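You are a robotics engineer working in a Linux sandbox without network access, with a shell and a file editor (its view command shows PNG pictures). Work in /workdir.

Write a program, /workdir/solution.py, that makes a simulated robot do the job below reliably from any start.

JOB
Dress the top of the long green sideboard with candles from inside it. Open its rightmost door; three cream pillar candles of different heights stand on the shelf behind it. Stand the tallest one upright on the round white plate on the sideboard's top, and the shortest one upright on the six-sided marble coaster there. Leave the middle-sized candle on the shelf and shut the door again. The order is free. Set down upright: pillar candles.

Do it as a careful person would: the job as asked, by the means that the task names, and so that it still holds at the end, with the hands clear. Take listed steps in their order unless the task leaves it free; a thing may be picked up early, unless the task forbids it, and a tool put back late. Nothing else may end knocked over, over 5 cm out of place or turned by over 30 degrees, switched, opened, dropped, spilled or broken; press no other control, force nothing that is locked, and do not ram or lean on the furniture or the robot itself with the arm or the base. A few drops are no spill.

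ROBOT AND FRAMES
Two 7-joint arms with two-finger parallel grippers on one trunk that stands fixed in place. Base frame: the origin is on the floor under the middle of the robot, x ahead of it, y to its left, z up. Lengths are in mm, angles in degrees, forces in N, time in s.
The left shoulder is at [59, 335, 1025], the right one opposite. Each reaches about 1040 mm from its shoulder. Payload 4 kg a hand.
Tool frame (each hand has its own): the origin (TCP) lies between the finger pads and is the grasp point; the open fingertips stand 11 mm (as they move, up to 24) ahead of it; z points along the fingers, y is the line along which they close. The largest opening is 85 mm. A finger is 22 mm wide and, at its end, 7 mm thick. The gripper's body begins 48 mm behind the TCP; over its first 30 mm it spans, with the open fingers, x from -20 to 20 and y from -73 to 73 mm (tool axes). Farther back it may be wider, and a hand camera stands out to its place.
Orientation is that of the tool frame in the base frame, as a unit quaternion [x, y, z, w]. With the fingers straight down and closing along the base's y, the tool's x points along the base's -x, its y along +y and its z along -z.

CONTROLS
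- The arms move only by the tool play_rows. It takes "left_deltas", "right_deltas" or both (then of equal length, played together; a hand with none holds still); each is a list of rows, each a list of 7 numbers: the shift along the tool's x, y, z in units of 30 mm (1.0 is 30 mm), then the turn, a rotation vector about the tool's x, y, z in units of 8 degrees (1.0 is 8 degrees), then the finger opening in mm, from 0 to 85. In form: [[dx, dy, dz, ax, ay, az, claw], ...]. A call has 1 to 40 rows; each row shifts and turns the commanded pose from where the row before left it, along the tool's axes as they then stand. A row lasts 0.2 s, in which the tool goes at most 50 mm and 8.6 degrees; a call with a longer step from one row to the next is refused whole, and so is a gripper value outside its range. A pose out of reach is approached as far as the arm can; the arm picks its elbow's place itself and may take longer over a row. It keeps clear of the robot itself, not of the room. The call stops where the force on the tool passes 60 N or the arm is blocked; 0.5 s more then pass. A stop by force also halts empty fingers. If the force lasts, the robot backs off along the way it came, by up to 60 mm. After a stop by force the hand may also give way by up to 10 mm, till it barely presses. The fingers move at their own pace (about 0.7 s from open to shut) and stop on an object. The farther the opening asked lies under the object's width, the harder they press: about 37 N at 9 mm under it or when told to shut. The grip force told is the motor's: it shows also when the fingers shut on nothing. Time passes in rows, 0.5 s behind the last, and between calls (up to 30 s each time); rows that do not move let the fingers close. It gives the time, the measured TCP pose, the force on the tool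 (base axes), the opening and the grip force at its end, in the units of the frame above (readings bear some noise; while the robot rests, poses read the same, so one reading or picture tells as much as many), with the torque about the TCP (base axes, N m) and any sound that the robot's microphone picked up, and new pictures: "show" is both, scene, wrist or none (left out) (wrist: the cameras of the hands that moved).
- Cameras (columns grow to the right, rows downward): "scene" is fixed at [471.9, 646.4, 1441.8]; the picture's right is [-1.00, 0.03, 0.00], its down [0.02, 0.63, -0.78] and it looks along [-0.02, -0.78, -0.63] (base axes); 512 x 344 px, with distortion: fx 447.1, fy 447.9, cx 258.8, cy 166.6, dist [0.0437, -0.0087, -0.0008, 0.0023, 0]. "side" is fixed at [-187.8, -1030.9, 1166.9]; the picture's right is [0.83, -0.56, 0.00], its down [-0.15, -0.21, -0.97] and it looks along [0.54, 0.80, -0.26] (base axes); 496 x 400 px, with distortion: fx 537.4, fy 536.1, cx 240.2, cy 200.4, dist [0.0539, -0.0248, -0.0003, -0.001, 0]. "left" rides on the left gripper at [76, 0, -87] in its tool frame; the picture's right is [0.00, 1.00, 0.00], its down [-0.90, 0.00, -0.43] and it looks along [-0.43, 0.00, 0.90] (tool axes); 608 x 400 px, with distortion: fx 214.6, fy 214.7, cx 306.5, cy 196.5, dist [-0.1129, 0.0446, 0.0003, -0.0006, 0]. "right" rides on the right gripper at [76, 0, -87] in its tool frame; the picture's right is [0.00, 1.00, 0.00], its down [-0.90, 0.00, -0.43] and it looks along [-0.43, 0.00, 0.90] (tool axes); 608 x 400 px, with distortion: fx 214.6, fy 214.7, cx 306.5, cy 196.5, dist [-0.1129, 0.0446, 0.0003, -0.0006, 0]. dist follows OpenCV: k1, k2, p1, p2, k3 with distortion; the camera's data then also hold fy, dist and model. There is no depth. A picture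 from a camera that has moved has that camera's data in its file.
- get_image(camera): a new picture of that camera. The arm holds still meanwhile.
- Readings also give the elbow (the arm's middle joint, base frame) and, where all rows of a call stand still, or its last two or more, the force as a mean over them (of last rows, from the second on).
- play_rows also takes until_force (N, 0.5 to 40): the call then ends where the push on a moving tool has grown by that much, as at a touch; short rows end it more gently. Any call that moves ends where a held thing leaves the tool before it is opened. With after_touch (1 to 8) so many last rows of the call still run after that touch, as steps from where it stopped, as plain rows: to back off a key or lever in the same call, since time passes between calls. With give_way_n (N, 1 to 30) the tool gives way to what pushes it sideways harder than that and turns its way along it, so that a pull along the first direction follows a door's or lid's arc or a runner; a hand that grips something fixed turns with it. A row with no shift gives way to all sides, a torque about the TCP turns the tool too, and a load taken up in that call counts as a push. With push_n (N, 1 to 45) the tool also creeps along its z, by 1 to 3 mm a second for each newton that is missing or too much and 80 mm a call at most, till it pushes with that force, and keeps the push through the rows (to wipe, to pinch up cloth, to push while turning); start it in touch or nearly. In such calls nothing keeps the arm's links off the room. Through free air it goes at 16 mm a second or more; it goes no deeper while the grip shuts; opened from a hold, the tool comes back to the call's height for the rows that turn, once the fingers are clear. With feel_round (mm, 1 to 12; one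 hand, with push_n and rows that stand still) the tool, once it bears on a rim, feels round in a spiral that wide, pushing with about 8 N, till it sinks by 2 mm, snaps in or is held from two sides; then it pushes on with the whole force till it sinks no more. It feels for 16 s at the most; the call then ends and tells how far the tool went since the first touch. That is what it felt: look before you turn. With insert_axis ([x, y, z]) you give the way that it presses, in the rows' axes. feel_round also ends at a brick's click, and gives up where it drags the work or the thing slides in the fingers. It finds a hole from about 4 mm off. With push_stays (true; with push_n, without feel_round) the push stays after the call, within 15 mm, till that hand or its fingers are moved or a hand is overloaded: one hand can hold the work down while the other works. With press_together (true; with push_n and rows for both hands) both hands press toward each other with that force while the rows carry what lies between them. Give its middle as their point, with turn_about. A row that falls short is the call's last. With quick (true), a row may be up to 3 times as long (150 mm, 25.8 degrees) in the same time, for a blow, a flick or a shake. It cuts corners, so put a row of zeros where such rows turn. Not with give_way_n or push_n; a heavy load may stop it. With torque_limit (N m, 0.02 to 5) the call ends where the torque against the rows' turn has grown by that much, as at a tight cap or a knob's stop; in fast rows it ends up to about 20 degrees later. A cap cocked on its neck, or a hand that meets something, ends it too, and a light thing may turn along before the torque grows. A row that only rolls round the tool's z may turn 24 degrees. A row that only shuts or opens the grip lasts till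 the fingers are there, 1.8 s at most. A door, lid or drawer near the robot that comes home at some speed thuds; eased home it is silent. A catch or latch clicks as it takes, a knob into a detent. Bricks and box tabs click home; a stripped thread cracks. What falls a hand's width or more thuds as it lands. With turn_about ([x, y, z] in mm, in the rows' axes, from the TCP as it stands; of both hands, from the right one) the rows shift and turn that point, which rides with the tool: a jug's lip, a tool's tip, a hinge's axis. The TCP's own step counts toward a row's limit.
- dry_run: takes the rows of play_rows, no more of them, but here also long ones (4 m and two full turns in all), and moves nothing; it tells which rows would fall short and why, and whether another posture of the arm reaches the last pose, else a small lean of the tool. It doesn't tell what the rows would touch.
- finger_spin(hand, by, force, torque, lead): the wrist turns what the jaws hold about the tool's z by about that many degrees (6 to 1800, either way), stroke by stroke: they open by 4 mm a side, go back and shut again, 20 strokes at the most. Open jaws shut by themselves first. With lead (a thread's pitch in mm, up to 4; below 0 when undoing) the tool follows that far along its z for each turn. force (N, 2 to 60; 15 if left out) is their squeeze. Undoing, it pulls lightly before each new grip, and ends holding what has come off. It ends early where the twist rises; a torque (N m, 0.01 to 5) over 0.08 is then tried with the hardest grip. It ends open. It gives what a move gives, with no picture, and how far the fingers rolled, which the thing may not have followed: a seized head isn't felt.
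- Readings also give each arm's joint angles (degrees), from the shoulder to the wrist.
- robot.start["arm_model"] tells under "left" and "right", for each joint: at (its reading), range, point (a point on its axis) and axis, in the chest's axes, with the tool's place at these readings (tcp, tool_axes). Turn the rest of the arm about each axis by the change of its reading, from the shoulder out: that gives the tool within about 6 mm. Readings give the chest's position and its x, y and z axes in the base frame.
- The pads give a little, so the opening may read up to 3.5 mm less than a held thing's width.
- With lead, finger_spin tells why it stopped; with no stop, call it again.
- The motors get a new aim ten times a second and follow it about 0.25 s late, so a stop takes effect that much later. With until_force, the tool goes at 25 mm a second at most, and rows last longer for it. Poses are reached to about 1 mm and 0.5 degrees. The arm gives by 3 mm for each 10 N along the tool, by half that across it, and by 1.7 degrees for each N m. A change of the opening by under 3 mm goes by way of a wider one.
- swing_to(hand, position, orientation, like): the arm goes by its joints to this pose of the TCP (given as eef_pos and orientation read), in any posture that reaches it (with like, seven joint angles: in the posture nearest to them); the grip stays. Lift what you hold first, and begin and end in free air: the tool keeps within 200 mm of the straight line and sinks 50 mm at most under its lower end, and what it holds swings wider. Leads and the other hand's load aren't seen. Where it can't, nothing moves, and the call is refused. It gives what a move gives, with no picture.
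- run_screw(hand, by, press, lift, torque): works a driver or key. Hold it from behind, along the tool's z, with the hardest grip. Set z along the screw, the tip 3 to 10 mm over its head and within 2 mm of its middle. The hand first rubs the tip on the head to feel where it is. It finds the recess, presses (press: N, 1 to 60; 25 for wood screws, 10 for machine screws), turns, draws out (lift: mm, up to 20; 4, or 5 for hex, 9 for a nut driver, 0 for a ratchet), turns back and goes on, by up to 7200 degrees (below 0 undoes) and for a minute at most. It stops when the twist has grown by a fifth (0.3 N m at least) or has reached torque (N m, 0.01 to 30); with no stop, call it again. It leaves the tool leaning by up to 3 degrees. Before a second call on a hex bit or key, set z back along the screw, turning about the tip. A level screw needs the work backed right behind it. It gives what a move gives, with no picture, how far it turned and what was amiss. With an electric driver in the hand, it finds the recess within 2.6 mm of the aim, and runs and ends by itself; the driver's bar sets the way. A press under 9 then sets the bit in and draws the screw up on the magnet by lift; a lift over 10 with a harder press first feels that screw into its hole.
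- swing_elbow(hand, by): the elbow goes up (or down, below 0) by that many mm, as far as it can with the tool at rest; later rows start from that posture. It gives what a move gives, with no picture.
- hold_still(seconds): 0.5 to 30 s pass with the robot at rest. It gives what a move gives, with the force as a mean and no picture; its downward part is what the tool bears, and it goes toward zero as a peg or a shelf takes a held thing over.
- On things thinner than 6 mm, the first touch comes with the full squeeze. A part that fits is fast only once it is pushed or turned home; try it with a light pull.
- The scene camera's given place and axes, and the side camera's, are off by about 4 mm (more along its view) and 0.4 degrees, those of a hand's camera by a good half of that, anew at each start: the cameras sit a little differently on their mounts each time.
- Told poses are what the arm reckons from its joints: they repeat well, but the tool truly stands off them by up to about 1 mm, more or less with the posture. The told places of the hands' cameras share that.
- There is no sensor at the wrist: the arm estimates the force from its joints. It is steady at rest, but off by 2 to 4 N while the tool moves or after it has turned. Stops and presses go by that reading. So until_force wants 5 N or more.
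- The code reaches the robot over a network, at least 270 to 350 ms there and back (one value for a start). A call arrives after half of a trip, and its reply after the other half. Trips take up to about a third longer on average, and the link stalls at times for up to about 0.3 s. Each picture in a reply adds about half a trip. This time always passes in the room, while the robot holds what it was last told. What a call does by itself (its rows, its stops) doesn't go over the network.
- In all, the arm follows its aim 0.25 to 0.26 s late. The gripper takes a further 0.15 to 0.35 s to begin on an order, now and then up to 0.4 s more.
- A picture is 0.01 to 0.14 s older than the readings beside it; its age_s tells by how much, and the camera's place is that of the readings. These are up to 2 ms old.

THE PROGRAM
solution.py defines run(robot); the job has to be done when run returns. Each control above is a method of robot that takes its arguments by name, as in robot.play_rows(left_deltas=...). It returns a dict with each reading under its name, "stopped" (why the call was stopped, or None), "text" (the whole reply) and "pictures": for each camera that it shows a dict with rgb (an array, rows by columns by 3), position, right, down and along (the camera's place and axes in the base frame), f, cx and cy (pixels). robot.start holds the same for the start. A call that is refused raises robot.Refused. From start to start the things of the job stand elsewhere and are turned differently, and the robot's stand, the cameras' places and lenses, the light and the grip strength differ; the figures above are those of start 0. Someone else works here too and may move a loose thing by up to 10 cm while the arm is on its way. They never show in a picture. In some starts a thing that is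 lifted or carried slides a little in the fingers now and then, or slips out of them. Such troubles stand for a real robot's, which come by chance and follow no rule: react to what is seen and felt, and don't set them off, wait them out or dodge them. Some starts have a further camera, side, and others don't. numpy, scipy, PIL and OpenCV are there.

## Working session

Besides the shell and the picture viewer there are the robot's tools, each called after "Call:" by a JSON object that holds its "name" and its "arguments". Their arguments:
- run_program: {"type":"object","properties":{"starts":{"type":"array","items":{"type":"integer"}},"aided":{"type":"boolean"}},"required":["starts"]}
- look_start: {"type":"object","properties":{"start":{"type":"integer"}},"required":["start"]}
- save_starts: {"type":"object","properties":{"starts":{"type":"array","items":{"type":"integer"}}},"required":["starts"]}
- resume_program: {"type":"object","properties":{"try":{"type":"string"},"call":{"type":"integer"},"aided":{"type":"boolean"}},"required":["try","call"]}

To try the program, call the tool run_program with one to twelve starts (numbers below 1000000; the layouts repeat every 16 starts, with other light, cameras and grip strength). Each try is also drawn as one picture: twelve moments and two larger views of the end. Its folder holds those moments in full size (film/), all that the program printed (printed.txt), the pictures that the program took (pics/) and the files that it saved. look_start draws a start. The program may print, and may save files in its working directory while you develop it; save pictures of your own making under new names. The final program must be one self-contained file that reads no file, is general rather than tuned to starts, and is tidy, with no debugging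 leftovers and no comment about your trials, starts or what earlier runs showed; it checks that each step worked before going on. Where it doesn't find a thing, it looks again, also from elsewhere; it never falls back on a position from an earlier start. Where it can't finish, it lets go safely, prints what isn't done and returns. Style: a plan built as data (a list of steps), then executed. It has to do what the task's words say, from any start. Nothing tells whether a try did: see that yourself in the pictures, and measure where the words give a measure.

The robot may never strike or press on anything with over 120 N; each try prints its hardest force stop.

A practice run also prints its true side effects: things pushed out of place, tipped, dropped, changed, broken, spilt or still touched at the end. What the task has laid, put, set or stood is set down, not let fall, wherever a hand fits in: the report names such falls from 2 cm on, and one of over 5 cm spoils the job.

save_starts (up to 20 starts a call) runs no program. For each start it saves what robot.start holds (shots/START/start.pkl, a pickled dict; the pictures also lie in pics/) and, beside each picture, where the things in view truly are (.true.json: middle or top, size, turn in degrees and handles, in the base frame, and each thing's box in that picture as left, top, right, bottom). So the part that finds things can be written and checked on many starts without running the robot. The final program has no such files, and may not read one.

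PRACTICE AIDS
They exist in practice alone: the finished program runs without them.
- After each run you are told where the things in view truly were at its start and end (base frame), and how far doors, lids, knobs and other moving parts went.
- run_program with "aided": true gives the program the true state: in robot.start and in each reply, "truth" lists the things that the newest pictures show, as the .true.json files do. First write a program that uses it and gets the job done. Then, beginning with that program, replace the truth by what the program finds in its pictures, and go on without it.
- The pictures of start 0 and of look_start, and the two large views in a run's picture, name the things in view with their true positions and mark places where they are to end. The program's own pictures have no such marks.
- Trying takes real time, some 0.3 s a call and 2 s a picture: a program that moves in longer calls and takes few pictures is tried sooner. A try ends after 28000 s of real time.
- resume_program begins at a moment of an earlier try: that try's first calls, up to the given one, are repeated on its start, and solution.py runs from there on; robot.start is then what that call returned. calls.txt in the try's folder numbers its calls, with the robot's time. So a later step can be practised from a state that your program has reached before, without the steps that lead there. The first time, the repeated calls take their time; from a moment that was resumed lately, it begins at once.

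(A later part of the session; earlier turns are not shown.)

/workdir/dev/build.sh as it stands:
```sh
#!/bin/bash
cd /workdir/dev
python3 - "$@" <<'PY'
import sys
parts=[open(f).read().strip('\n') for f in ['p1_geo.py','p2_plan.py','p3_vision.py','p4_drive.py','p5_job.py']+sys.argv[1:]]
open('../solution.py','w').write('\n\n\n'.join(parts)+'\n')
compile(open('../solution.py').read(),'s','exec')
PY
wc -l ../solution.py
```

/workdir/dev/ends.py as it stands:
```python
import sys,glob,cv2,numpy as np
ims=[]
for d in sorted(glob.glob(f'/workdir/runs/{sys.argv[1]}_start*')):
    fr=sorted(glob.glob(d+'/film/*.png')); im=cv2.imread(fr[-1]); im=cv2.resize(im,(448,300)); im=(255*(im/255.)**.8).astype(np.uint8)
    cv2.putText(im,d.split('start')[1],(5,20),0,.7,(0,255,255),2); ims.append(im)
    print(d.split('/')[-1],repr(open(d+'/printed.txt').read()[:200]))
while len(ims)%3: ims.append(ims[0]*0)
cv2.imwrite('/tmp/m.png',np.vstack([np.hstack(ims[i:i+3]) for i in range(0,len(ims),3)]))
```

Call:
{"name": "run_program", "arguments": {"starts": [212,213,214,215,217,220,223,224,225,226,227,234]}}

```text
start 212: the program ran to its end; ended at 444 s after 185 calls; force stops 0; side effects: none; picture: runs/025_start212/film.png
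truly, at the start (base frame, mm): fourth sideboard door middle [580.0, 80.0, 484.0], turned to 0.0 degrees (shut 0.0, open 108.0); side plate middle [757.0, 50.0, 770.0], turned -45.0 degrees; marble coaster middle [571.0, 196.0, 764.0], turned -99.0 degrees; right lamp price tag middle [705.0, 253.0, 1151.0], turned to -0.0 degrees (shut -2.0, open 150.0); bowl price tag middle [524.0, 451.0, 862.0], turned to -0.0 degrees (shut -2.0, open 150.0); right marble lamp middle [746.0, 294.0, 1143.0], turned -45.0 degrees; right marble lamp knob middle [722.0, 270.0, 1288.0], turned to 90.0 degrees (shut 0.0, open 90.0); right lampshade middle [746.0, 294.0, 1400.0], turned -45.0 degrees
truly, at the end (base frame, mm): fourth sideboard door middle [580.0, 80.0, 484.0], turned to 0.0 degrees (shut 0.0, open 108.0); tall pillar candle middle [763.0, 51.0, 836.0], turned -71.0 degrees; side plate middle [757.0, 50.0, 770.0], turned -45.0 degrees; short pillar candle middle [572.0, 193.0, 805.0], turned -124.0 degrees; marble coaster middle [571.0, 196.0, 764.0], turned -99.0 degrees; right lamp price tag middle [705.0, 253.0, 1151.0], turned to -0.0 degrees (shut -2.0, open 150.0); bowl price tag middle [524.0, 451.0, 862.0], turned to -0.0 degrees (shut -2.0, open 150.0); right marble lamp middle [746.0, 294.0, 1143.0], turned -45.0 degrees; right marble lamp knob middle [722.0, 270.0, 1288.0], turned to 90.0 degrees (shut 0.0, open 90.0); right lampshade middle [746.0, 294.0, 1400.0], turned -45.0 degrees
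truly, parts that move: fourth sideboard door turns from 0 (shut) to 108 (open) degrees: 0 at the start, 0 to 82 on the way, 0 at the end; right lamp price tag turns from -2 (shut) to 150 (open) degrees: -0 at the start, -0 to -0 on the way, -0 at the end; bowl price tag turns from -2 (shut) to 150 (open) degrees: -0 at the start, -0 to -0 on the way, -0 at the end; right marble lamp knob turns from 0 (shut) to 90 (open) degrees: 90 at the start, 90 to 90 on the way, 90 at the end; painting price tag turns from -2 (shut) to 150 (open) degrees: 0 at the start, 0 to 0 on the way, 0 at the end; third sideboard door turns from 0 (shut) to 100 (open) degrees: 0 at the start, 0 to 0 on the way, 0 at the end

start 213: the program ran to its end; ended at 313 s after 136 calls; force stops 0; side effects: none; picture: runs/025_start213/film.png
truly, at the start (base frame, mm): fourth sideboard door middle [580.0, 80.0, 484.0], turned to 0.0 degrees (shut 0.0, open 108.0); side plate middle [757.0, 50.0, 770.0], turned -45.0 degrees; marble coaster middle [583.0, 164.0, 764.0], turned 12.0 degrees; right lamp price tag middle [705.0, 253.0, 1151.0], turned to -0.0 degrees (shut -2.0, open 150.0); bowl price tag middle [524.0, 451.0, 862.0], turned to -0.0 degrees (shut -2.0, open 150.0); right marble lamp middle [746.0, 294.0, 1143.0], turned -45.0 degrees; right lampshade middle [746.0, 294.0, 1400.0], turned -45.0 degrees
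truly, at the end (base frame, mm): fourth sideboard door middle [580.0, 80.0, 484.0], turned to 0.0 degrees (shut 0.0, open 108.0); tall pillar candle middle [754.0, 46.0, 836.0], turned -91.0 degrees; side plate middle [757.0, 50.0, 770.0], turned -45.0 degrees; short pillar candle middle [585.0, 157.0, 805.0], turned 167.0 degrees; marble coaster middle [583.0, 164.0, 764.0], turned 12.0 degrees; right lamp price tag middle [705.0, 253.0, 1151.0], turned to -0.0 degrees (shut -2.0, open 150.0); bowl price tag middle [524.0, 451.0, 862.0], turned to -0.0 degrees (shut -2.0, open 150.0); right marble lamp middle [746.0, 294.0, 1143.0], turned -45.0 degrees; right lampshade middle [746.0, 294.0, 1400.0], turned -45.0 degrees
truly, parts that move: fourth sideboard door turns from 0 (shut) to 108 (open) degrees: 0 at the start, 0 to 90.2 on the way, 0 at the end; right lamp price tag turns from -2 (shut) to 150 (open) degrees: -0 at the start, -0 to -0 on the way, -0 at the end; bowl price tag turns from -2 (shut) to 150 (open) degrees: -0 at the start, -0 to -0 on the way, -0 at the end; painting price tag turns from -2 (shut) to 150 (open) degrees: 0 at the start, 0 to 0 on the way, 0 at the end; third sideboard door turns from 0 (shut) to 100 (open) degrees: 0 at the start, 0 to 0 on the way, 0 at the end

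start 214: the program ran to its end; ended at 308 s after 123 calls; force stops 0; side effects: none; picture: runs/025_start214/film.png
truly, at the start (base frame, mm): fourth sideboard door middle [650.0, 80.0, 484.0], turned to 0.0 degrees (shut 0.0, open 108.0); side plate middle [747.0, 102.0, 770.0], turned -43.0 degrees; marble coaster middle [715.0, 396.0, 764.0], turned 162.0 degrees; bowl price tag middle [594.0, 451.0, 862.0], turned to -0.0 degrees (shut -2.0, open 150.0); right lamp price tag middle [776.0, 253.0, 1151.0], turned to -0.0 degrees (shut -2.0, open 150.0); right marble lamp middle [817.0, 294.0, 1143.0], turned -45.0 degrees
truly, at the end (base frame, mm): fourth sideboard door middle [650.0, 80.0, 484.0], turned to 0.0 degrees (shut 0.0, open 108.0); tall pillar candle middle [745.0, 100.0, 836.0], turned -38.0 degrees; side plate middle [747.0, 102.0, 770.0], turned -43.0 degrees; short pillar candle middle [711.0, 393.0, 805.0], turned -168.0 degrees; marble coaster middle [715.0, 396.0, 764.0], turned 162.0 degrees; bowl price tag middle [594.0, 451.0, 862.0], turned to -0.0 degrees (shut -2.0, open 150.0); right lamp price tag middle [776.0, 253.0, 1151.0], turned to -0.0 degrees (shut -2.0, open 150.0); right marble lamp middle [817.0, 294.0, 1143.0], turned -45.0 degrees
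truly, parts that move: fourth sideboard door turns from 0 (shut) to 108 (open) degrees: 0 at the start, 0 to 89.9 on the way, 0 at the end; bowl price tag turns from -2 (shut) to 150 (open) degrees: -0 at the start, -0 to -0 on the way, -0 at the end; right lamp price tag turns from -2 (shut) to 150 (open) degrees: -0 at the start, -0 to -0 on the way, -0 at the end; painting price tag turns from -2 (shut) to 150 (open) degrees: 0 at the start, 0 to 0 on the way, 0 at the end; third sideboard door turns from 0 (shut) to 100 (open) degrees: 0 at the start, 0 to 0 on the way, 0 at the end

start 215: the program ran to its end; ended at 276 s after 121 calls; force stops 0; side effects: none; picture: runs/025_start215/film.png
truly, at the start (base frame, mm): fourth sideboard door middle [650.0, 80.0, 484.0], turned to 0.0 degrees (shut 0.0, open 108.0); side plate middle [843.0, 54.0, 770.0], turned 126.0 degrees; marble coaster middle [665.0, 370.0, 764.0], turned 24.0 degrees; bowl price tag middle [594.0, 451.0, 862.0], turned to -0.0 degrees (shut -2.0, open 150.0); right lamp price tag middle [776.0, 253.0, 1151.0], turned to -0.0 degrees (shut -2.0, open 150.0); right marble lamp middle [817.0, 294.0, 1143.0], turned -45.0 degrees; right marble lamp knob middle [792.0, 270.0, 1288.0], turned to 90.0 degrees (shut 0.0, open 90.0); onyx bowl middle [392.0, 671.0, 866.0], turned -45.0 degrees; painting price tag middle [862.0, 570.0, 846.0], turned to 0.0 degrees (shut -2.0, open 150.0)
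truly, at the end (base frame, mm): fourth sideboard door middle [650.0, 80.0, 484.0], turned to 0.0 degrees (shut 0.0, open 108.0); tall pillar candle middle [844.0, 58.0, 836.0], turned 57.0 degrees; side plate middle [843.0, 54.0, 770.0], turned 126.0 degrees; short pillar candle middle [667.0, 368.0, 805.0], turned -33.0 degrees; marble coaster middle [665.0, 370.0, 764.0], turned 24.0 degrees; bowl price tag middle [594.0, 451.0, 862.0], turned to -0.0 degrees (shut -2.0, open 150.0); right lamp price tag middle [776.0, 253.0, 1151.0], turned to -0.0 degrees (shut -2.0, open 150.0); right marble lamp middle [817.0, 294.0, 1143.0], turned -45.0 degrees; right marble lamp knob middle [792.0, 270.0, 1288.0], turned to 90.0 degrees (shut 0.0, open 90.0); onyx bowl middle [392.0, 671.0, 866.0], turned -45.0 degrees; painting price tag middle [862.0, 570.0, 846.0], turned to 0.0 degrees (shut -2.0, open 150.0)
truly, parts that move: fourth sideboard door turns from 0 (shut) to 108 (open) degrees: 0 at the start, 0 to 89.5 on the way, 0 at the end; bowl price tag turns from -2 (shut) to 150 (open) degrees: -0 at the start, -0 to -0 on the way, -0 at the end; right lamp price tag turns from -2 (shut) to 150 (open) degrees: -0 at the start, -0 to -0 on the way, -0 at the end; right marble lamp knob turns from 0 (shut) to 90 (open) degrees: 90 at the start, 90 to 90 on the way, 90 at the end; painting price tag turns from -2 (shut) to 150 (open) degrees: 0 at the start, 0 to 0 on the way, 0 at the end; third sideboard door turns from 0 (shut) to 100 (open) degrees: 0 at the start, 0 to 0 on the way, 0 at the end

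start 217: the program ran to its end; ended at 257 s after 111 calls; force stops 0; side effects: pillar tipped; pillar on the floor; pillar was dropped, not set down; tall pillar candle was let fall 51 cm into its place; picture: runs/025_start217/film.png
truly, at the start (base frame, mm): fourth sideboard door middle [646.0, -297.0, 484.0], turned to 0.0 degrees (shut 0.0, open 108.0); side plate middle [627.0, -520.0, 770.0], turned -51.0 degrees; marble coaster middle [772.0, -310.0, 764.0], turned 108.0 degrees; right lamp price tag middle [819.0, -422.0, 1151.0], turned to -0.0 degrees (shut -2.0, open 150.0); right marble lamp middle [859.0, -463.0, 1143.0], turned -135.0 degrees
truly, at the end (base frame, mm): fourth sideboard door middle [646.0, -297.0, 484.0], turned to 0.0 degrees (shut 0.0, open 108.0); tall pillar candle middle [379.0, -31.0, 35.0], turned 42.0 degrees; side plate middle [627.0, -520.0, 770.0], turned -51.0 degrees; short pillar candle middle [771.0, -308.0, 805.0], turned 51.0 degrees; marble coaster middle [772.0, -310.0, 764.0], turned 108.0 degrees; right lamp price tag middle [819.0, -422.0, 1151.0], turned to -0.0 degrees (shut -2.0, open 150.0); right marble lamp middle [859.0, -463.0, 1143.0], turned -135.0 degrees
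truly, parts that move: fourth sideboard door turns from 0 (shut) to 108 (open) degrees: 0 at the start, 0 to 73.1 on the way, 0 at the end; right lamp price tag turns from -2 (shut) to 150 (open) degrees: -0 at the start, -0 to -0 on the way, -0 at the end; bowl price tag turns from -2 (shut) to 150 (open) degrees: -0 at the start, -0 to -0 on the way, -0 at the end; third sideboard door turns from 0 (shut) to 100 (open) degrees: 0 at the start, 0 to 0 on the way, 0 at the end; painting price tag turns from -2 (shut) to 150 (open) degrees: 0 at the start, 0 to 0 on the way, 0 at the end
Not done: stand the tallest candle on the plate (it slipped from the fingers and fell out of reach).

start 220: the program ran to its end; ended at 370 s after 156 calls; force stops 0; side effects: none; picture: runs/025_start220/film.png
truly, at the start (base frame, mm): fourth sideboard door middle [580.0, 80.0, 484.0], turned to 0.0 degrees (shut 0.0, open 108.0); side plate middle [783.0, 63.0, 770.0], turned 42.0 degrees; marble coaster middle [543.0, 187.0, 764.0], turned 61.0 degrees; right lamp price tag middle [705.0, 253.0, 1151.0], turned to -0.0 degrees (shut -2.0, open 150.0); bowl price tag middle [524.0, 451.0, 862.0], turned to -0.0 degrees (shut -2.0, open 150.0); right marble lamp middle [746.0, 293.0, 1143.0], turned -45.0 degrees; right lampshade middle [746.0, 293.0, 1400.0], turned -45.0 degrees
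truly, at the end (base frame, mm): fourth sideboard door middle [580.0, 80.0, 484.0], turned to -0.0 degrees (shut 0.0, open 108.0); tall pillar candle middle [782.0, 57.0, 836.0], turned -105.0 degrees; side plate middle [783.0, 63.0, 770.0], turned 42.0 degrees; short pillar candle middle [545.0, 181.0, 805.0], turned -46.0 degrees; marble coaster middle [543.0, 187.0, 764.0], turned 61.0 degrees; right lamp price tag middle [705.0, 253.0, 1151.0], turned to -0.0 degrees (shut -2.0, open 150.0); bowl price tag middle [524.0, 451.0, 862.0], turned to -0.0 degrees (shut -2.0, open 150.0); right marble lamp middle [746.0, 293.0, 1143.0], turned -45.0 degrees; right lampshade middle [746.0, 293.0, 1400.0], turned -45.0 degrees
truly, parts that move: fourth sideboard door turns from 0 (shut) to 108 (open) degrees: 0 at the start, 0 to 89.5 on the way, -0 at the end; right lamp price tag turns from -2 (shut) to 150 (open) degrees: -0 at the start, -0 to -0 on the way, -0 at the end; bowl price tag turns from -2 (shut) to 150 (open) degrees: -0 at the start, -0 to -0 on the way, -0 at the end; painting price tag turns from -2 (shut) to 150 (open) degrees: 0 at the start, 0 to 0 on the way, 0 at the end; third sideboard door turns from 0 (shut) to 100 (open) degrees: 0 at the start, 0 to 0 on the way, 0 at the end

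start 223: the program ran to its end; ended at 275 s after 117 calls; force stops 0; side effects: none; picture: runs/025_start223/film.png
truly, at the start (base frame, mm): fourth sideboard door middle [667.0, 47.0, 484.0], turned to 0.0 degrees (shut 0.0, open 108.0); side plate middle [770.0, -100.0, 770.0], turned -90.0 degrees; marble coaster middle [892.0, 241.0, 764.0], turned -89.0 degrees; right lamp price tag middle [878.0, 80.0, 1151.0], turned to -0.0 degrees (shut -2.0, open 150.0)
truly, at the end (base frame, mm): fourth sideboard door middle [667.0, 47.0, 484.0], turned to 0.0 degrees (shut 0.0, open 108.0); tall pillar candle middle [770.0, -100.0, 836.0], turned 177.0 degrees; side plate middle [770.0, -100.0, 770.0], turned -90.0 degrees; short pillar candle middle [893.0, 241.0, 805.0], turned 80.0 degrees; marble coaster middle [892.0, 241.0, 764.0], turned -89.0 degrees; right lamp price tag middle [878.0, 80.0, 1151.0], turned to -0.0 degrees (shut -2.0, open 150.0)
truly, parts that move: fourth sideboard door turns from 0 (shut) to 108 (open) degrees: 0 at the start, 0 to 71.5 on the way, 0 at the end; right lamp price tag turns from -2 (shut) to 150 (open) degrees: -0 at the start, -0 to -0 on the way, -0 at the end; bowl price tag turns from -2 (shut) to 150 (open) degrees: -0 at the start, -0 to -0 on the way, -0 at the end; third sideboard door turns from 0 (shut) to 100 (open) degrees: 0 at the start, 0 to 0 on the way, 0 at the end; painting price tag turns from -2 (shut) to 150 (open) degrees: 0 at the start, 0 to 0 on the way, 0 at the end; right marble lamp knob turns from 0 (shut) to 90 (open) degrees: 90 at the start, 90 to 90 on the way, 90 at the end

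start 224: the program ran to its end; ended at 285 s after 120 calls; force stops 0; side effects: none; picture: runs/025_start224/film.png
truly, at the start (base frame, mm): fourth sideboard door middle [667.0, -53.0, 484.0], turned to 0.0 degrees (shut 0.0, open 108.0); side plate middle [755.0, -154.0, 770.0], turned -175.0 degrees; marble coaster middle [767.0, 28.0, 764.0], turned -86.0 degrees; right lamp price tag middle [878.0, -20.0, 1151.0], turned to -0.0 degrees (shut -2.0, open 150.0)
truly, at the end (base frame, mm): fourth sideboard door middle [667.0, -53.0, 484.0], turned to -0.0 degrees (shut 0.0, open 108.0); tall pillar candle middle [754.0, -152.0, 836.0], turned -129.0 degrees; side plate middle [755.0, -154.0, 770.0], turned -175.0 degrees; short pillar candle middle [766.0, 28.0, 805.0], turned -114.0 degrees; marble coaster middle [767.0, 28.0, 764.0], turned -86.0 degrees; right lamp price tag middle [878.0, -20.0, 1151.0], turned to -0.0 degrees (shut -2.0, open 150.0)
truly, parts that move: fourth sideboard door turns from 0 (shut) to 108 (open) degrees: 0 at the start, 0 to 69.2 on the way, -0 at the end; right lamp price tag turns from -2 (shut) to 150 (open) degrees: -0 at the start, -0 to -0 on the way, -0 at the end; bowl price tag turns from -2 (shut) to 150 (open) degrees: -0 at the start, -0 to -0 on the way, -0 at the end; furniture polish spray trigger turns from 0 (shut) to 20 (open) degrees: -0 at the start, -0 to -0 on the way, -0 at the end; accent lamp knob turns from 0 (shut) to 90 (open) degrees: 0 at the start, 0 to 0 on the way, 0 at the end; third sideboard door turns from 0 (shut) to 100 (open) degrees: 0 at the start, 0 to 0 on the way, 0 at the end; painting price tag turns from -2 (shut) to 150 (open) degrees: 0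 at the start, 0 to 0 on the way, 0 at the end

start 225: the program ran to its end; ended at 376 s after 158 calls; force stops 0; side effects: none; picture: runs/025_start225/film.png
truly, at the start (base frame, mm): fourth sideboard door middle [667.0, 47.0, 484.0], turned to 0.0 degrees (shut 0.0, open 108.0); side plate middle [849.0, -124.0, 770.0], turned -93.0 degrees; marble coaster middle [805.0, 233.0, 764.0], turned -27.0 degrees; right lamp price tag middle [878.0, 80.0, 1151.0], turned to -0.0 degrees (shut -2.0, open 150.0)
truly, at the end (base frame, mm): fourth sideboard door middle [667.0, 47.0, 484.0], turned to 0.0 degrees (shut 0.0, open 108.0); tall pillar candle middle [847.0, -128.0, 836.0], turned 164.0 degrees; side plate middle [849.0, -124.0, 770.0], turned -93.0 degrees; short pillar candle middle [804.0, 231.0, 805.0], turned -132.0 degrees; marble coaster middle [805.0, 233.0, 764.0], turned -27.0 degrees; right lamp price tag middle [878.0, 80.0, 1151.0], turned to -0.0 degrees (shut -2.0, open 150.0)
truly, parts that move: fourth sideboard door turns from 0 (shut) to 108 (open) degrees: 0 at the start, 0 to 66.8 on the way, 0 at the end; right lamp price tag turns from -2 (shut) to 150 (open) degrees: -0 at the start, -0 to -0 on the way, -0 at the end; bowl price tag turns from -2 (shut) to 150 (open) degrees: -0 at the start, -0 to -0 on the way, -0 at the end; third sideboard door turns from 0 (shut) to 100 (open) degrees: 0 at the start, 0 to 0 on the way, 0 at the end; painting price tag turns from -2 (shut) to 150 (open) degrees: 0 at the start, 0 to 0 on the way, 0 at the end

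start 226: the program ran to its end; ended at 280 s after 121 calls; force stops 0; side effects: none; picture: runs/025_start226/film.png
truly, at the start (base frame, mm): fourth sideboard door middle [667.0, -3.0, 484.0], turned to 0.0 degrees (shut 0.0, open 108.0); side plate middle [770.0, -150.0, 770.0], turned -90.0 degrees; marble coaster middle [872.0, 221.0, 764.0], turned -66.0 degrees
truly, at the end (base frame, mm): fourth sideboard door middle [667.0, -3.0, 484.0], turned to -0.0 degrees (shut 0.0, open 108.0); tall pillar candle middle [769.0, -151.0, 836.0], turned 59.0 degrees; side plate middle [770.0, -150.0, 770.0], turned -90.0 degrees; short pillar candle middle [871.0, 219.0, 805.0], turned 114.0 degrees; marble coaster middle [872.0, 221.0, 764.0], turned -66.0 degrees
truly, parts that move: fourth sideboard door turns from 0 (shut) to 108 (open) degrees: 0 at the start, 0 to 68.9 on the way, -0 at the end; bowl price tag turns from -2 (shut) to 150 (open) degrees: -0 at the start, -0 to -0 on the way, -0 at the end; right lamp price tag turns from -2 (shut) to 150 (open) degrees: -0 at the start, -0 to -0 on the way, -0 at the end; right marble lamp knob turns from 0 (shut) to 90 (open) degrees: 90 at the start, 90 to 90 on the way, 90 at the end; third sideboard door turns from 0 (shut) to 100 (open) degrees: 0 at the start, 0 to 0 on the way, 0 at the end; painting price tag turns from -2 (shut) to 150 (open) degrees: 0 at the start, 0 to 0 on the way, 0 at the end

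start 227: the program ran to its end; ended at 350 s after 145 calls; force stops 0; side effects: none; picture: runs/025_start227/film.png
truly, at the start (base frame, mm): fourth sideboard door middle [667.0, -53.0, 484.0], turned to 0.0 degrees (shut 0.0, open 108.0); side plate middle [770.0, -200.0, 770.0], turned -90.0 degrees; marble coaster middle [779.0, -20.0, 764.0], turned -29.0 degrees; bowl price tag middle [889.0, 248.0, 862.0], turned to -0.0 degrees (shut -2.0, open 150.0); right lamp price tag middle [878.0, -20.0, 1151.0], turned to -0.0 degrees (shut -2.0, open 150.0)
truly, at the end (base frame, mm): fourth sideboard door middle [667.0, -53.0, 484.0], turned to 0.0 degrees (shut 0.0, open 108.0); tall pillar candle middle [767.0, -203.0, 836.0], turned -9.0 degrees; side plate middle [770.0, -200.0, 770.0], turned -90.0 degrees; short pillar candle middle [770.0, -20.0, 805.0], turned -171.0 degrees; marble coaster middle [779.0, -20.0, 764.0], turned -29.0 degrees; bowl price tag middle [889.0, 248.0, 862.0], turned to -0.0 degrees (shut -2.0, open 150.0); right lamp price tag middle [878.0, -20.0, 1151.0], turned to -0.0 degrees (shut -2.0, open 150.0)
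truly, parts that move: fourth sideboard door turns from 0 (shut) to 108 (open) degrees: 0 at the start, 0 to 69.8 on the way, 0 at the end; bowl price tag turns from -2 (shut) to 150 (open) degrees: -0 at the start, -0 to -0 on the way, -0 at the end; right lamp price tag turns from -2 (shut) to 150 (open) degrees: -0 at the start, -0 to -0 on the way, -0 at the end; third sideboard door turns from 0 (shut) to 100 (open) degrees: 0 at the start, 0 to 0 on the way, 0 at the end; furniture polish spray trigger turns from 0 (shut) to 20 (open) degrees: -0 at the start, -0 to -0 on the way, -0 at the end; accent lamp knob turns from 0 (shut) to 90 (open) degrees: 0 at the start, 0 to 0 on the way, 0 at the end; painting price tag turns from -2 (shut) to 150 (open) degrees: 0 at the start, 0 to 0 on the way, 0 at the end

start 234: the program ran to its end; ended at 359 s after 147 calls; force stops 0; side effects: none; picture: runs/025_start234/film.png
truly, at the start (base frame, mm): fourth sideboard door middle [667.0, -53.0, 484.0], turned to 0.0 degrees (shut 0.0, open 108.0); side plate middle [759.0, -194.0, 770.0], turned -4.0 degrees; marble coaster middle [886.0, 114.0, 764.0], turned -81.0 degrees; right lamp price tag middle [878.0, -20.0, 1151.0], turned to -0.0 degrees (shut -2.0, open 150.0)
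truly, at the end (base frame, mm): fourth sideboard door middle [667.0, -53.0, 484.0], turned to 0.0 degrees (shut 0.0, open 108.0); tall pillar candle middle [756.0, -184.0, 836.0], turned 155.0 degrees; side plate middle [759.0, -194.0, 770.0], turned -4.0 degrees; short pillar candle middle [886.0, 113.0, 805.0], turned 100.0 degrees; marble coaster middle [886.0, 114.0, 764.0], turned -81.0 degrees; right lamp price tag middle [878.0, -20.0, 1151.0], turned to -0.0 degrees (shut -2.0, open 150.0)
truly, parts that move: fourth sideboard door turns from 0 (shut) to 108 (open) degrees: 0 at the start, 0 to 72.3 on the way, 0 at the end; right lamp price tag turns from -2 (shut) to 150 (open) degrees: -0 at the start, -0 to -0 on the way, -0 at the end; bowl price tag turns from -2 (shut) to 150 (open) degrees: -0 at the start, -0 to -0 on the way, -0 at the end; third sideboard door turns from 0 (shut) to 100 (open) degrees: 0 at the start, 0 to 0 on the way, 0 at the end; painting price tag turns from -2 (shut) to 150 (open) degrees: 0 at the start, 0 to 0 on the way, 0 at the end; furniture polish spray trigger turns from 0 (shut) to 20 (open) degrees: -0 at the start, -0 to -0 on the way, -0 at the end
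```

```bash
cd /workdir/dev && awk '{printf "%s:%s:%s ", $1,$2,substr($4,1,1)}' ../runs/025_start217/calls.txt | cut -c1-1100; echo; ls ../runs/025_start217/pics | grep png | tr '\n' ' '; cat ../runs/025_start217/printed.txt
```

```text
1:7.5:s 2:7.8:g 3:10.9:s 4:11.2:g 5:14.9:p 6:18.9:s 7:19.2:g 8:21.6:p 9:24.6:p 10:26.7:p 11:29.9:p 12:32.5:p 13:35.1:p 14:37.7:p 15:40.3:p 16:42.9:p 17:45.1:p 18:47.0:p 19:49.8:p 20:50.1:g 21:51.9:p 22:55.8:s 23:59.1:s 24:59.5:g 25:66.5:s 26:72.8:s 27:75.6:s 28:78.3:s 29:78.7:g 30:81.6:p 31:81.9:g 32:84.7:p 33:85.0:g 34:87.8:p 35:88.1:g 36:91.0:p 37:91.3:g 38:93.0:p 39:93.4:g 40:96.2:p 41:97.6:p 42:98.0:g 43:100.5:p 44:100.8:g 45:103.6:p 46:106.2:p 47:106.5:g 48:110.2:p 49:111.8:p 50:113.2:p 51:114.6:p 52:119.8:s 53:123.8:s 54:125.7:p 55:128.3:s 56:128.6:g 57:131.3:p 58:131.6:g 59:134.3:p 60:134.6:g 61:137.3:p 62:137.6:g 63:140.2:p 64:140.5:g 65:143.3:p 66:143.6:g 67:147.2:p 68:148.6:p 69:148.9:g 70:152.5:p 71:152.8:g 72:155.6:p 73:158.2:p 74:158.5:g 75:162.1:p 76:165.8:p 77:166.1:g 78:170.4:p 79:170.7:g 80:171.7:g 81:173.8:p 82:178.0:p 83:179.4:p 84:182.6:p 85:182.9:g 86:183.7:g 87:188.2:s 88:190.6:s 89:192.2:p 90:196.8:s 91:201.2:s 92:201.5:g 93:203.9:p 94:206.9:p 95:208.5:p 96:211.1:p 97:213.7:p 98:216.3:p 99:218.9:p 100:221.6:p 101:224.2:p 102:226.2:p 103:229.7:p 104:231.1:p 105:

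000_left.png 000_right.png 000_scene.png 000_side.png 003_left.png 005_left.png 009_left.png 028_left.png 033_left.png 041_right.png 043_right.png 046_right.png 048_right.png 051_right.png 053_right.png 057_right.png 059_right.png 063_right.png 075_right.png 077_right.png 079_right.png 082_right.png 084_right.png 086_right.png 090_right.png 092_right.png 096_right.png 100_right.png 102_left.png 103_right.png 109_right.png 110_right.png 118_left.png 134_left.png Not done: stand the tallest candle on the plate (it slipped from the fingers and fell out of reach).
```

View /workdir/runs/025_start217/film.png

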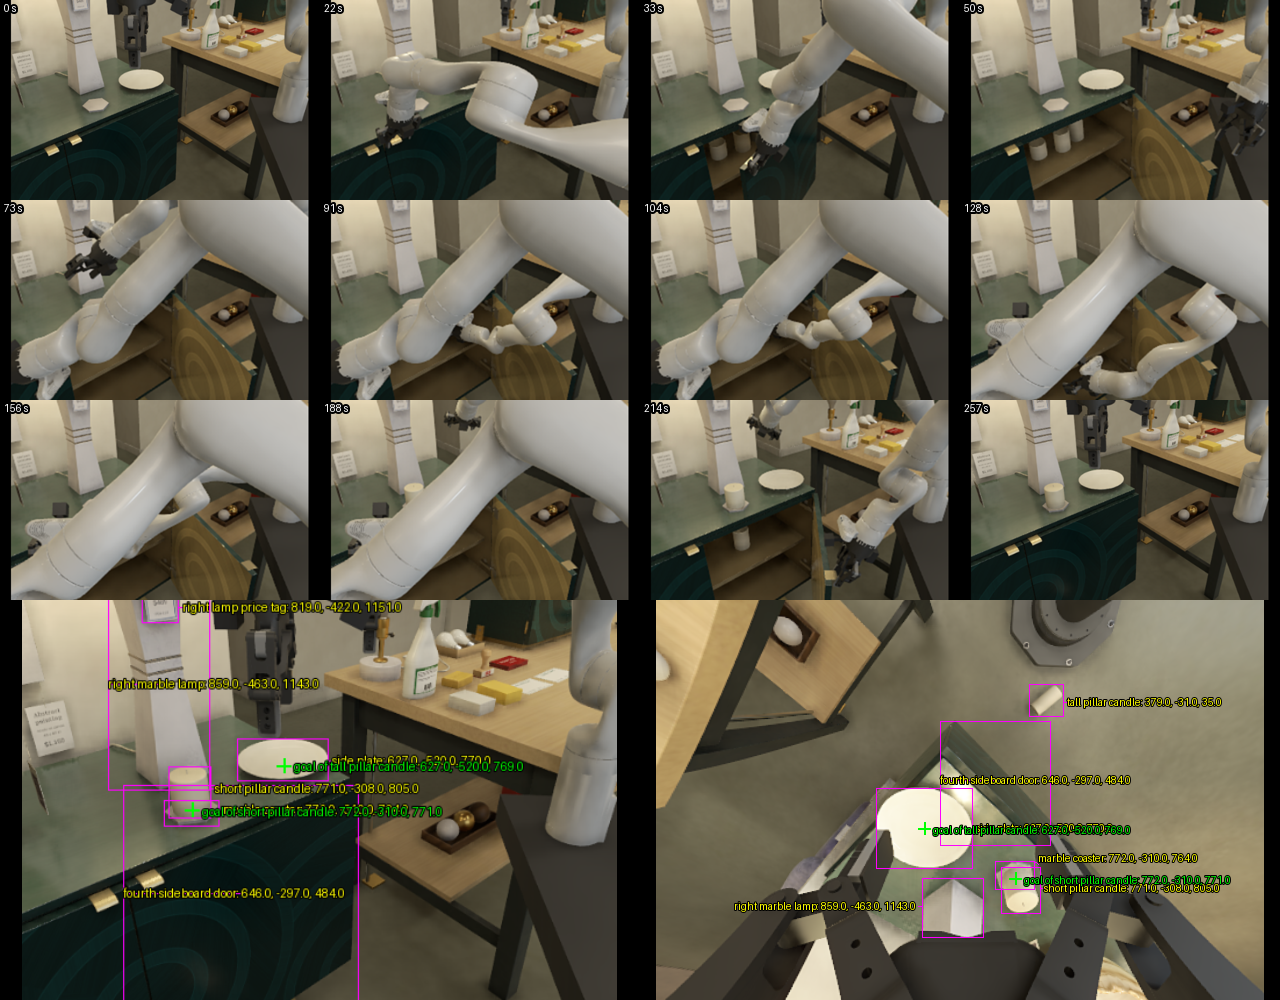

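```bash
cd /workdir/runs/025_start217/pics && rm -f /tmp/m.png && python3 - <<'PY'
import cv2,numpy as np
ims=[]
for n in ('053','057','059','063'):
    im=cv2.imread(f'{n}_right.png'); im=(255*(im/255.)**.75).astype(np.uint8); cv2.putText(im,n,(5,20),0,.7,(0,255,255),2); ims.append(im)
cv2.imwrite('/tmp/m.png',np.vstack([np.hstack(ims[:2]),np.hstack(ims[2:])]))
PY
cd /workdir/runs; for r in 014_start51 017_start71 018_start89; do echo $r; grep -B3 -m1 "slipped\|leaves\|left the\|thud" $r/log.txt | cut -c1-260; done
```

```text
014_start51
65 look 21 right check_grip<lift<run_errand tall -tcp[1 -1 5] tilt0 z488
66 t=155.0 _g<run_errand<fetch r [138.5 131.9 552.8] e=1.0 F [-3 -3 -6] gap 68.8 q [46 104 36 53 75 34 -153]  
67 t=159.0 _g<run_errand<fetch r [-61.2 131.4 552.9] e=1.6 F [-3 -2 -1] gap 69.2 q [57 99 20 63 54 59 -153]  
68 t=161.3 _g<run_errand<fetch r [-60.0 132.3 659.8] e=229.4 F [-1 -1 -1] gap 50.4 q [59 85 21 77 56 56 -152] stopped in row 8 (right hand): the held thing left the tool; the commanded pose is now the measured one heard: thud | stopped in row 8 (right hand): t
017_start71
118 look 36 left see_seat<lift<secure short-tcp[7 -1 4] tilt0 z475
119 t=283.9 lift<secure<_s l [104.6 389.4 521.7] e=0.6 F [1 2 -3] gap 69.2 q [34 95 -1 82 -76 -60 3]  
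120 look 37 left see_seat<check_grip<secure short-tcp[7 -1 4] tilt0 z488
121 t=288.7 carry_out<run_errand<fetch l [-38.1 389.4 521.6] e=29.9 F [-1 -0 -1] gap 50.4 q [47 96 -9 82 -87 -69 3] stopped in row 14 (left hand): the held thing left the tool; the commanded pose is now the measured one heard: thud, thud | stopped in row 14 (l
018_start89
69 t=171.4 carry_out<run_errand<fetch r [107.6 141.1 564.8] e=1.7 F [3 -1 -5] gap 69.5 q [33 107 30 52 46 64 -148]  
70 look 20 right see_seat<check_grip<secure tall -tcp[1 -0 -8] tilt1 z487
71 t=173.9 carry_out<run_errand<fetch r [94.5 148.7 565.2] e=1.7 F [2 -2 -6] gap 69.5 q [34 106 29 53 46 64 -147]  
72 t=177.0 carry_out<run_errand<fetch r [-56.1 149.6 565.2] e=5.8 F [2 1 -0] gap 50.4 q [49 103 22 64 41 70 -156] stopped in row 11 (right hand): the held thing left the tool; the commanded pose is now the measured one heard: thud, thud, thud | stopped in row 
```

View /tmp/m.png

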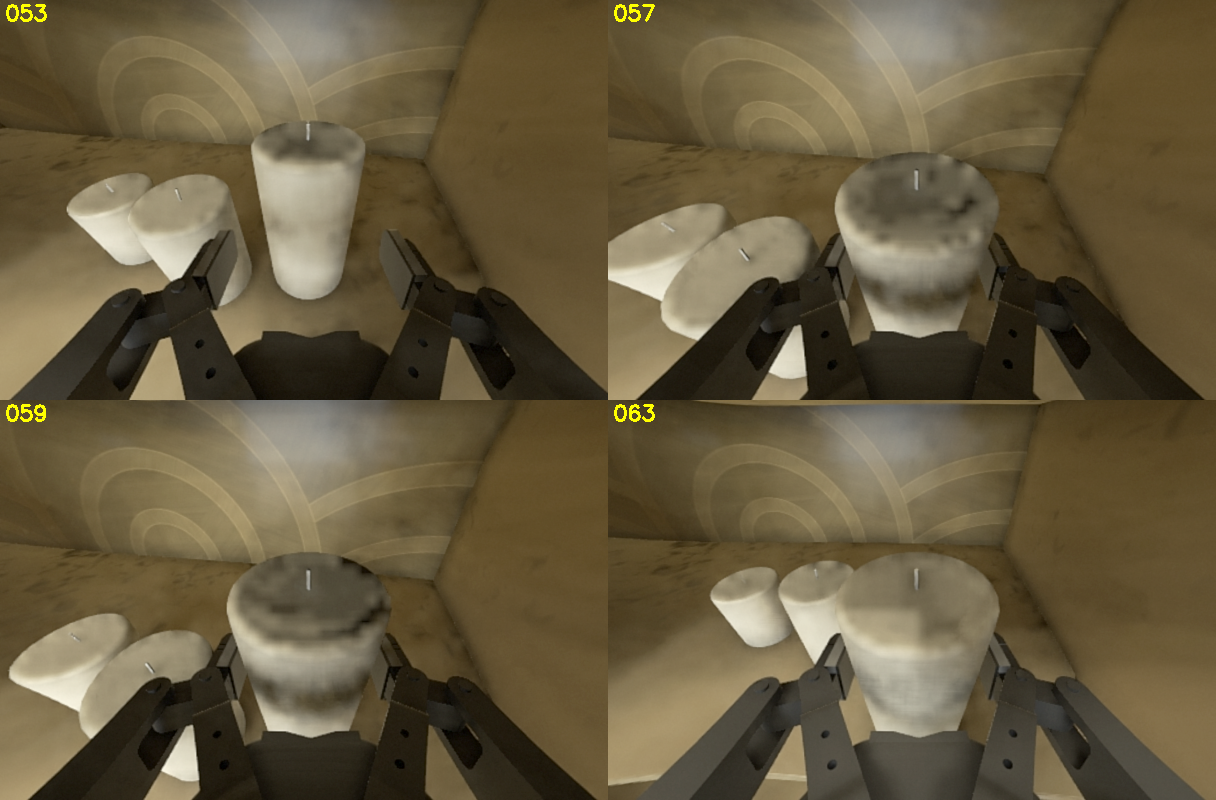

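```bash
cd /workdir/dev && rm -f /tmp/m.png && python3 ends.py 025 | grep -v "''"; for d in ../runs/025_start*; do echo -n "${d##*start} "; awk '{printf substr($4,1,1)}' $d/calls.txt | sed 's/s\+/s/g' | cut -c24-; echo -n; done; cmp ../solution.py ../runs/025_start234/solution.py && echo same file
```

```text
025_start217 'Not done: stand the tallest candle on the plate (it slipped from the fingers and fell out of reach).\n'
212 sgsgpgpgpgpgppgpgpgpppgpggppppggsgpgpgpgpgpppppsgspsgpgpgpgpgpgpgppgpgpppppppsgsgpgpgpgpgppgpgpgpppgpggppppggspsgppppppppppppppgps
213 psgsgpgpgpgpgpgppgpgppgppgpggppppggsgpgpgpgpgpgppgpgppgppgpggppppggpsgppppppppppppppgsps
214 sgsgpgpgpgpgpgppgpgppgppgpggppppggsgpgpgpgpgppgpgpgpppgpggppppggspsgppppppppppppppgsps
215 gpsgpgpgpgpgppgpgppgppgpggppppggsgpgpgpgpgpgppgpgppgppgpggppppggspsgppppppppppppppgsps
217 sgpgpgpgpgpgppgpgppgppppspsgpgpgpgpgpgppgpgppgppgpggppppggspsgpppppppppppppgps
220 psgsgpgpgpgppppsgsgpgpgpgpgpgppgpgppgppgpggppppggsgpgpgpgpgpgppgpgppgppgpggppppggspsgppppppppppppppgsps
223 sgpgpgpgpgpgppgpgppgppgpggppppggsgpgpgpgpgpgppgpgppgppgpggppppggpsgpppppppppppppgps
224 gsgpgpgpgpgpgppgpgppgppgpggppppggsgpgpgpgpgpgppgpgppgppgpggppppggspsgsppppppppppppgps
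225 gsgpsgsgpsgsgpgpgpgpgpppppsgsgpgpgpgpgpgpgppgpgppgppgpggppppggsgpgpgpgpgpgppgpgppgppgpggppppggpsgpppppgsgppppppppppppgps
226 gpgpgpgpgpgppgpgppgppgpggppppggsgpgpgpgpgpgppgpgpgpppgpggppppggpsgppppppppppppgps
227 sgpgpgpgpgpppppsgsgpgpgpgpgpgpgppgpgppgppgpggppppggsgpgpgpgpgpgppgpgpgpppgpggppppggspsgppppppppppppgps
234 ppppppppppgpsgsgsgpgpgpgpgpgppgpgppgppgpggppppggsgpgpgpgpgpgppgpgppgppgpggppppggspsgpppppppppppppgps
same file
```

View /tmp/m.png

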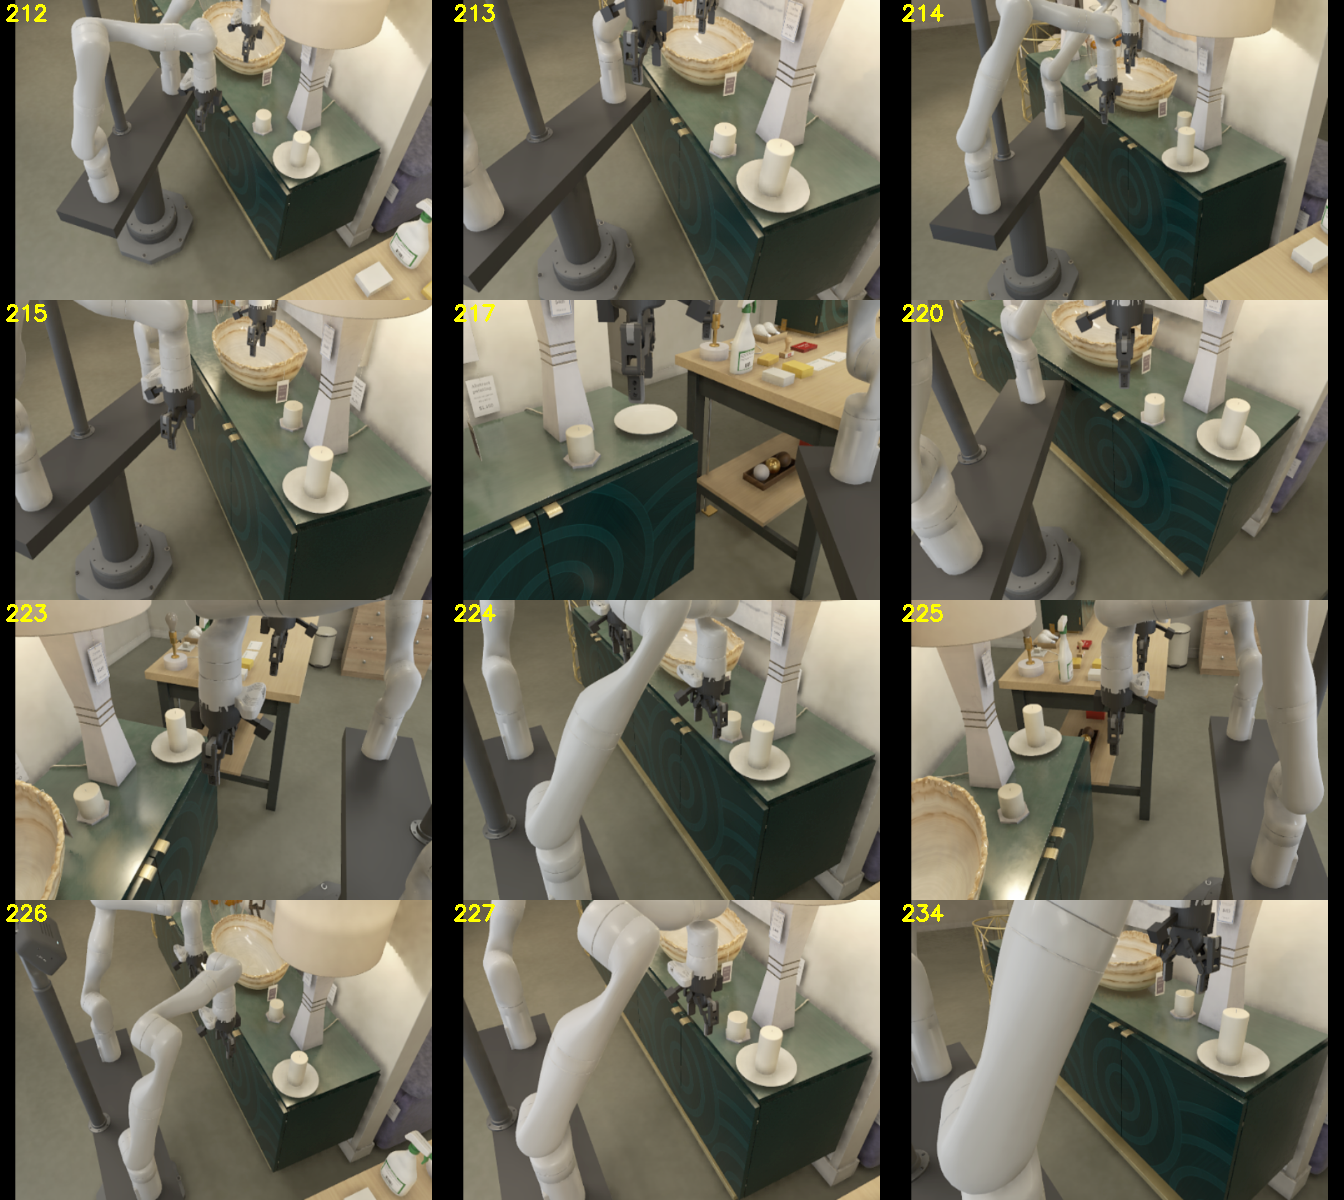

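```bash
cd /workdir/dev && ./build.sh d_log.py
```

```text
1775 ../solution.py
```

Call:
{"name": "run_program", "arguments": {"starts": [225,234], "aided": true}}

```text
start 225: the program ran to its end; ended at 325 s after 132 calls; force stops 0; side effects: none; picture: runs/026_start225/film.png
truly, at the start (base frame, mm): fourth sideboard door middle [667.0, 47.0, 484.0], turned to 0.0 degrees (shut 0.0, open 108.0); side plate middle [849.0, -124.0, 770.0], turned -93.0 degrees; marble coaster middle [805.0, 233.0, 764.0], turned -27.0 degrees; right lamp price tag middle [878.0, 80.0, 1151.0], turned to -0.0 degrees (shut -2.0, open 150.0)
truly, at the end (base frame, mm): fourth sideboard door middle [667.0, 47.0, 484.0], turned to -0.0 degrees (shut 0.0, open 108.0); tall pillar candle middle [849.0, -114.0, 836.0], turned 158.0 degrees; side plate middle [849.0, -124.0, 770.0], turned -93.0 degrees; short pillar candle middle [805.0, 233.0, 805.0], turned -137.0 degrees; marble coaster middle [805.0, 233.0, 764.0], turned -27.0 degrees; right lamp price tag middle [878.0, 80.0, 1151.0], turned to -0.0 degrees (shut -2.0, open 150.0)
truly, parts that move: fourth sideboard door turns from 0 (shut) to 108 (open) degrees: 0 at the start, 0 to 66.7 on the way, -0 at the end; right lamp price tag turns from -2 (shut) to 150 (open) degrees: -0 at the start, -0 to -0 on the way, -0 at the end; bowl price tag turns from -2 (shut) to 150 (open) degrees: -0 at the start, -0 to -0 on the way, -0 at the end; third sideboard door turns from 0 (shut) to 100 (open) degrees: 0 at the start, 0 to 0 on the way, 0 at the end; furniture polish spray trigger turns from 0 (shut) to 20 (open) degrees: -0 at the start, -0 to -0 on the way, -0 at the end; painting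 price tag turns from -2 (shut) to 150 (open) degrees: 0 at the start, 0 to 0 on the way, 0 at the end

start 234: the program ran to its end; ended at 429 s after 174 calls; force stops 0; side effects: none; picture: runs/026_start234/film.png
truly, at the start (base frame, mm): fourth sideboard door middle [667.0, -53.0, 484.0], turned to 0.0 degrees (shut 0.0, open 108.0); side plate middle [759.0, -194.0, 770.0], turned -4.0 degrees; marble coaster middle [886.0, 114.0, 764.0], turned -81.0 degrees; right lamp price tag middle [878.0, -20.0, 1151.0], turned to -0.0 degrees (shut -2.0, open 150.0)
truly, at the end (base frame, mm): fourth sideboard door middle [667.0, -53.0, 484.0], turned to 0.0 degrees (shut 0.0, open 108.0); tall pillar candle middle [755.0, -200.0, 836.0], turned 151.0 degrees; side plate middle [759.0, -194.0, 770.0], turned -4.0 degrees; short pillar candle middle [882.0, 113.0, 805.0], turned 108.0 degrees; marble coaster middle [886.0, 114.0, 764.0], turned -81.0 degrees; right lamp price tag middle [878.0, -20.0, 1151.0], turned to -0.0 degrees (shut -2.0, open 150.0)
truly, parts that move: fourth sideboard door turns from 0 (shut) to 108 (open) degrees: 0 at the start, 0 to 74.4 on the way, 0 at the end; right lamp price tag turns from -2 (shut) to 150 (open) degrees: -0 at the start, -0 to -0 on the way, -0 at the end; bowl price tag turns from -2 (shut) to 150 (open) degrees: -0 at the start, -0 to -0 on the way, -0 at the end; third sideboard door turns from 0 (shut) to 100 (open) degrees: 0 at the start, 0 to 0 on the way, 0 at the end; painting price tag turns from -2 (shut) to 150 (open) degrees: 0 at the start, 0 to 0 on the way, 0 at the end; furniture polish spray trigger turns from 0 (shut) to 20 (open) degrees: -0 at the start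, -0 to -0 on the way, -0 at the end
```

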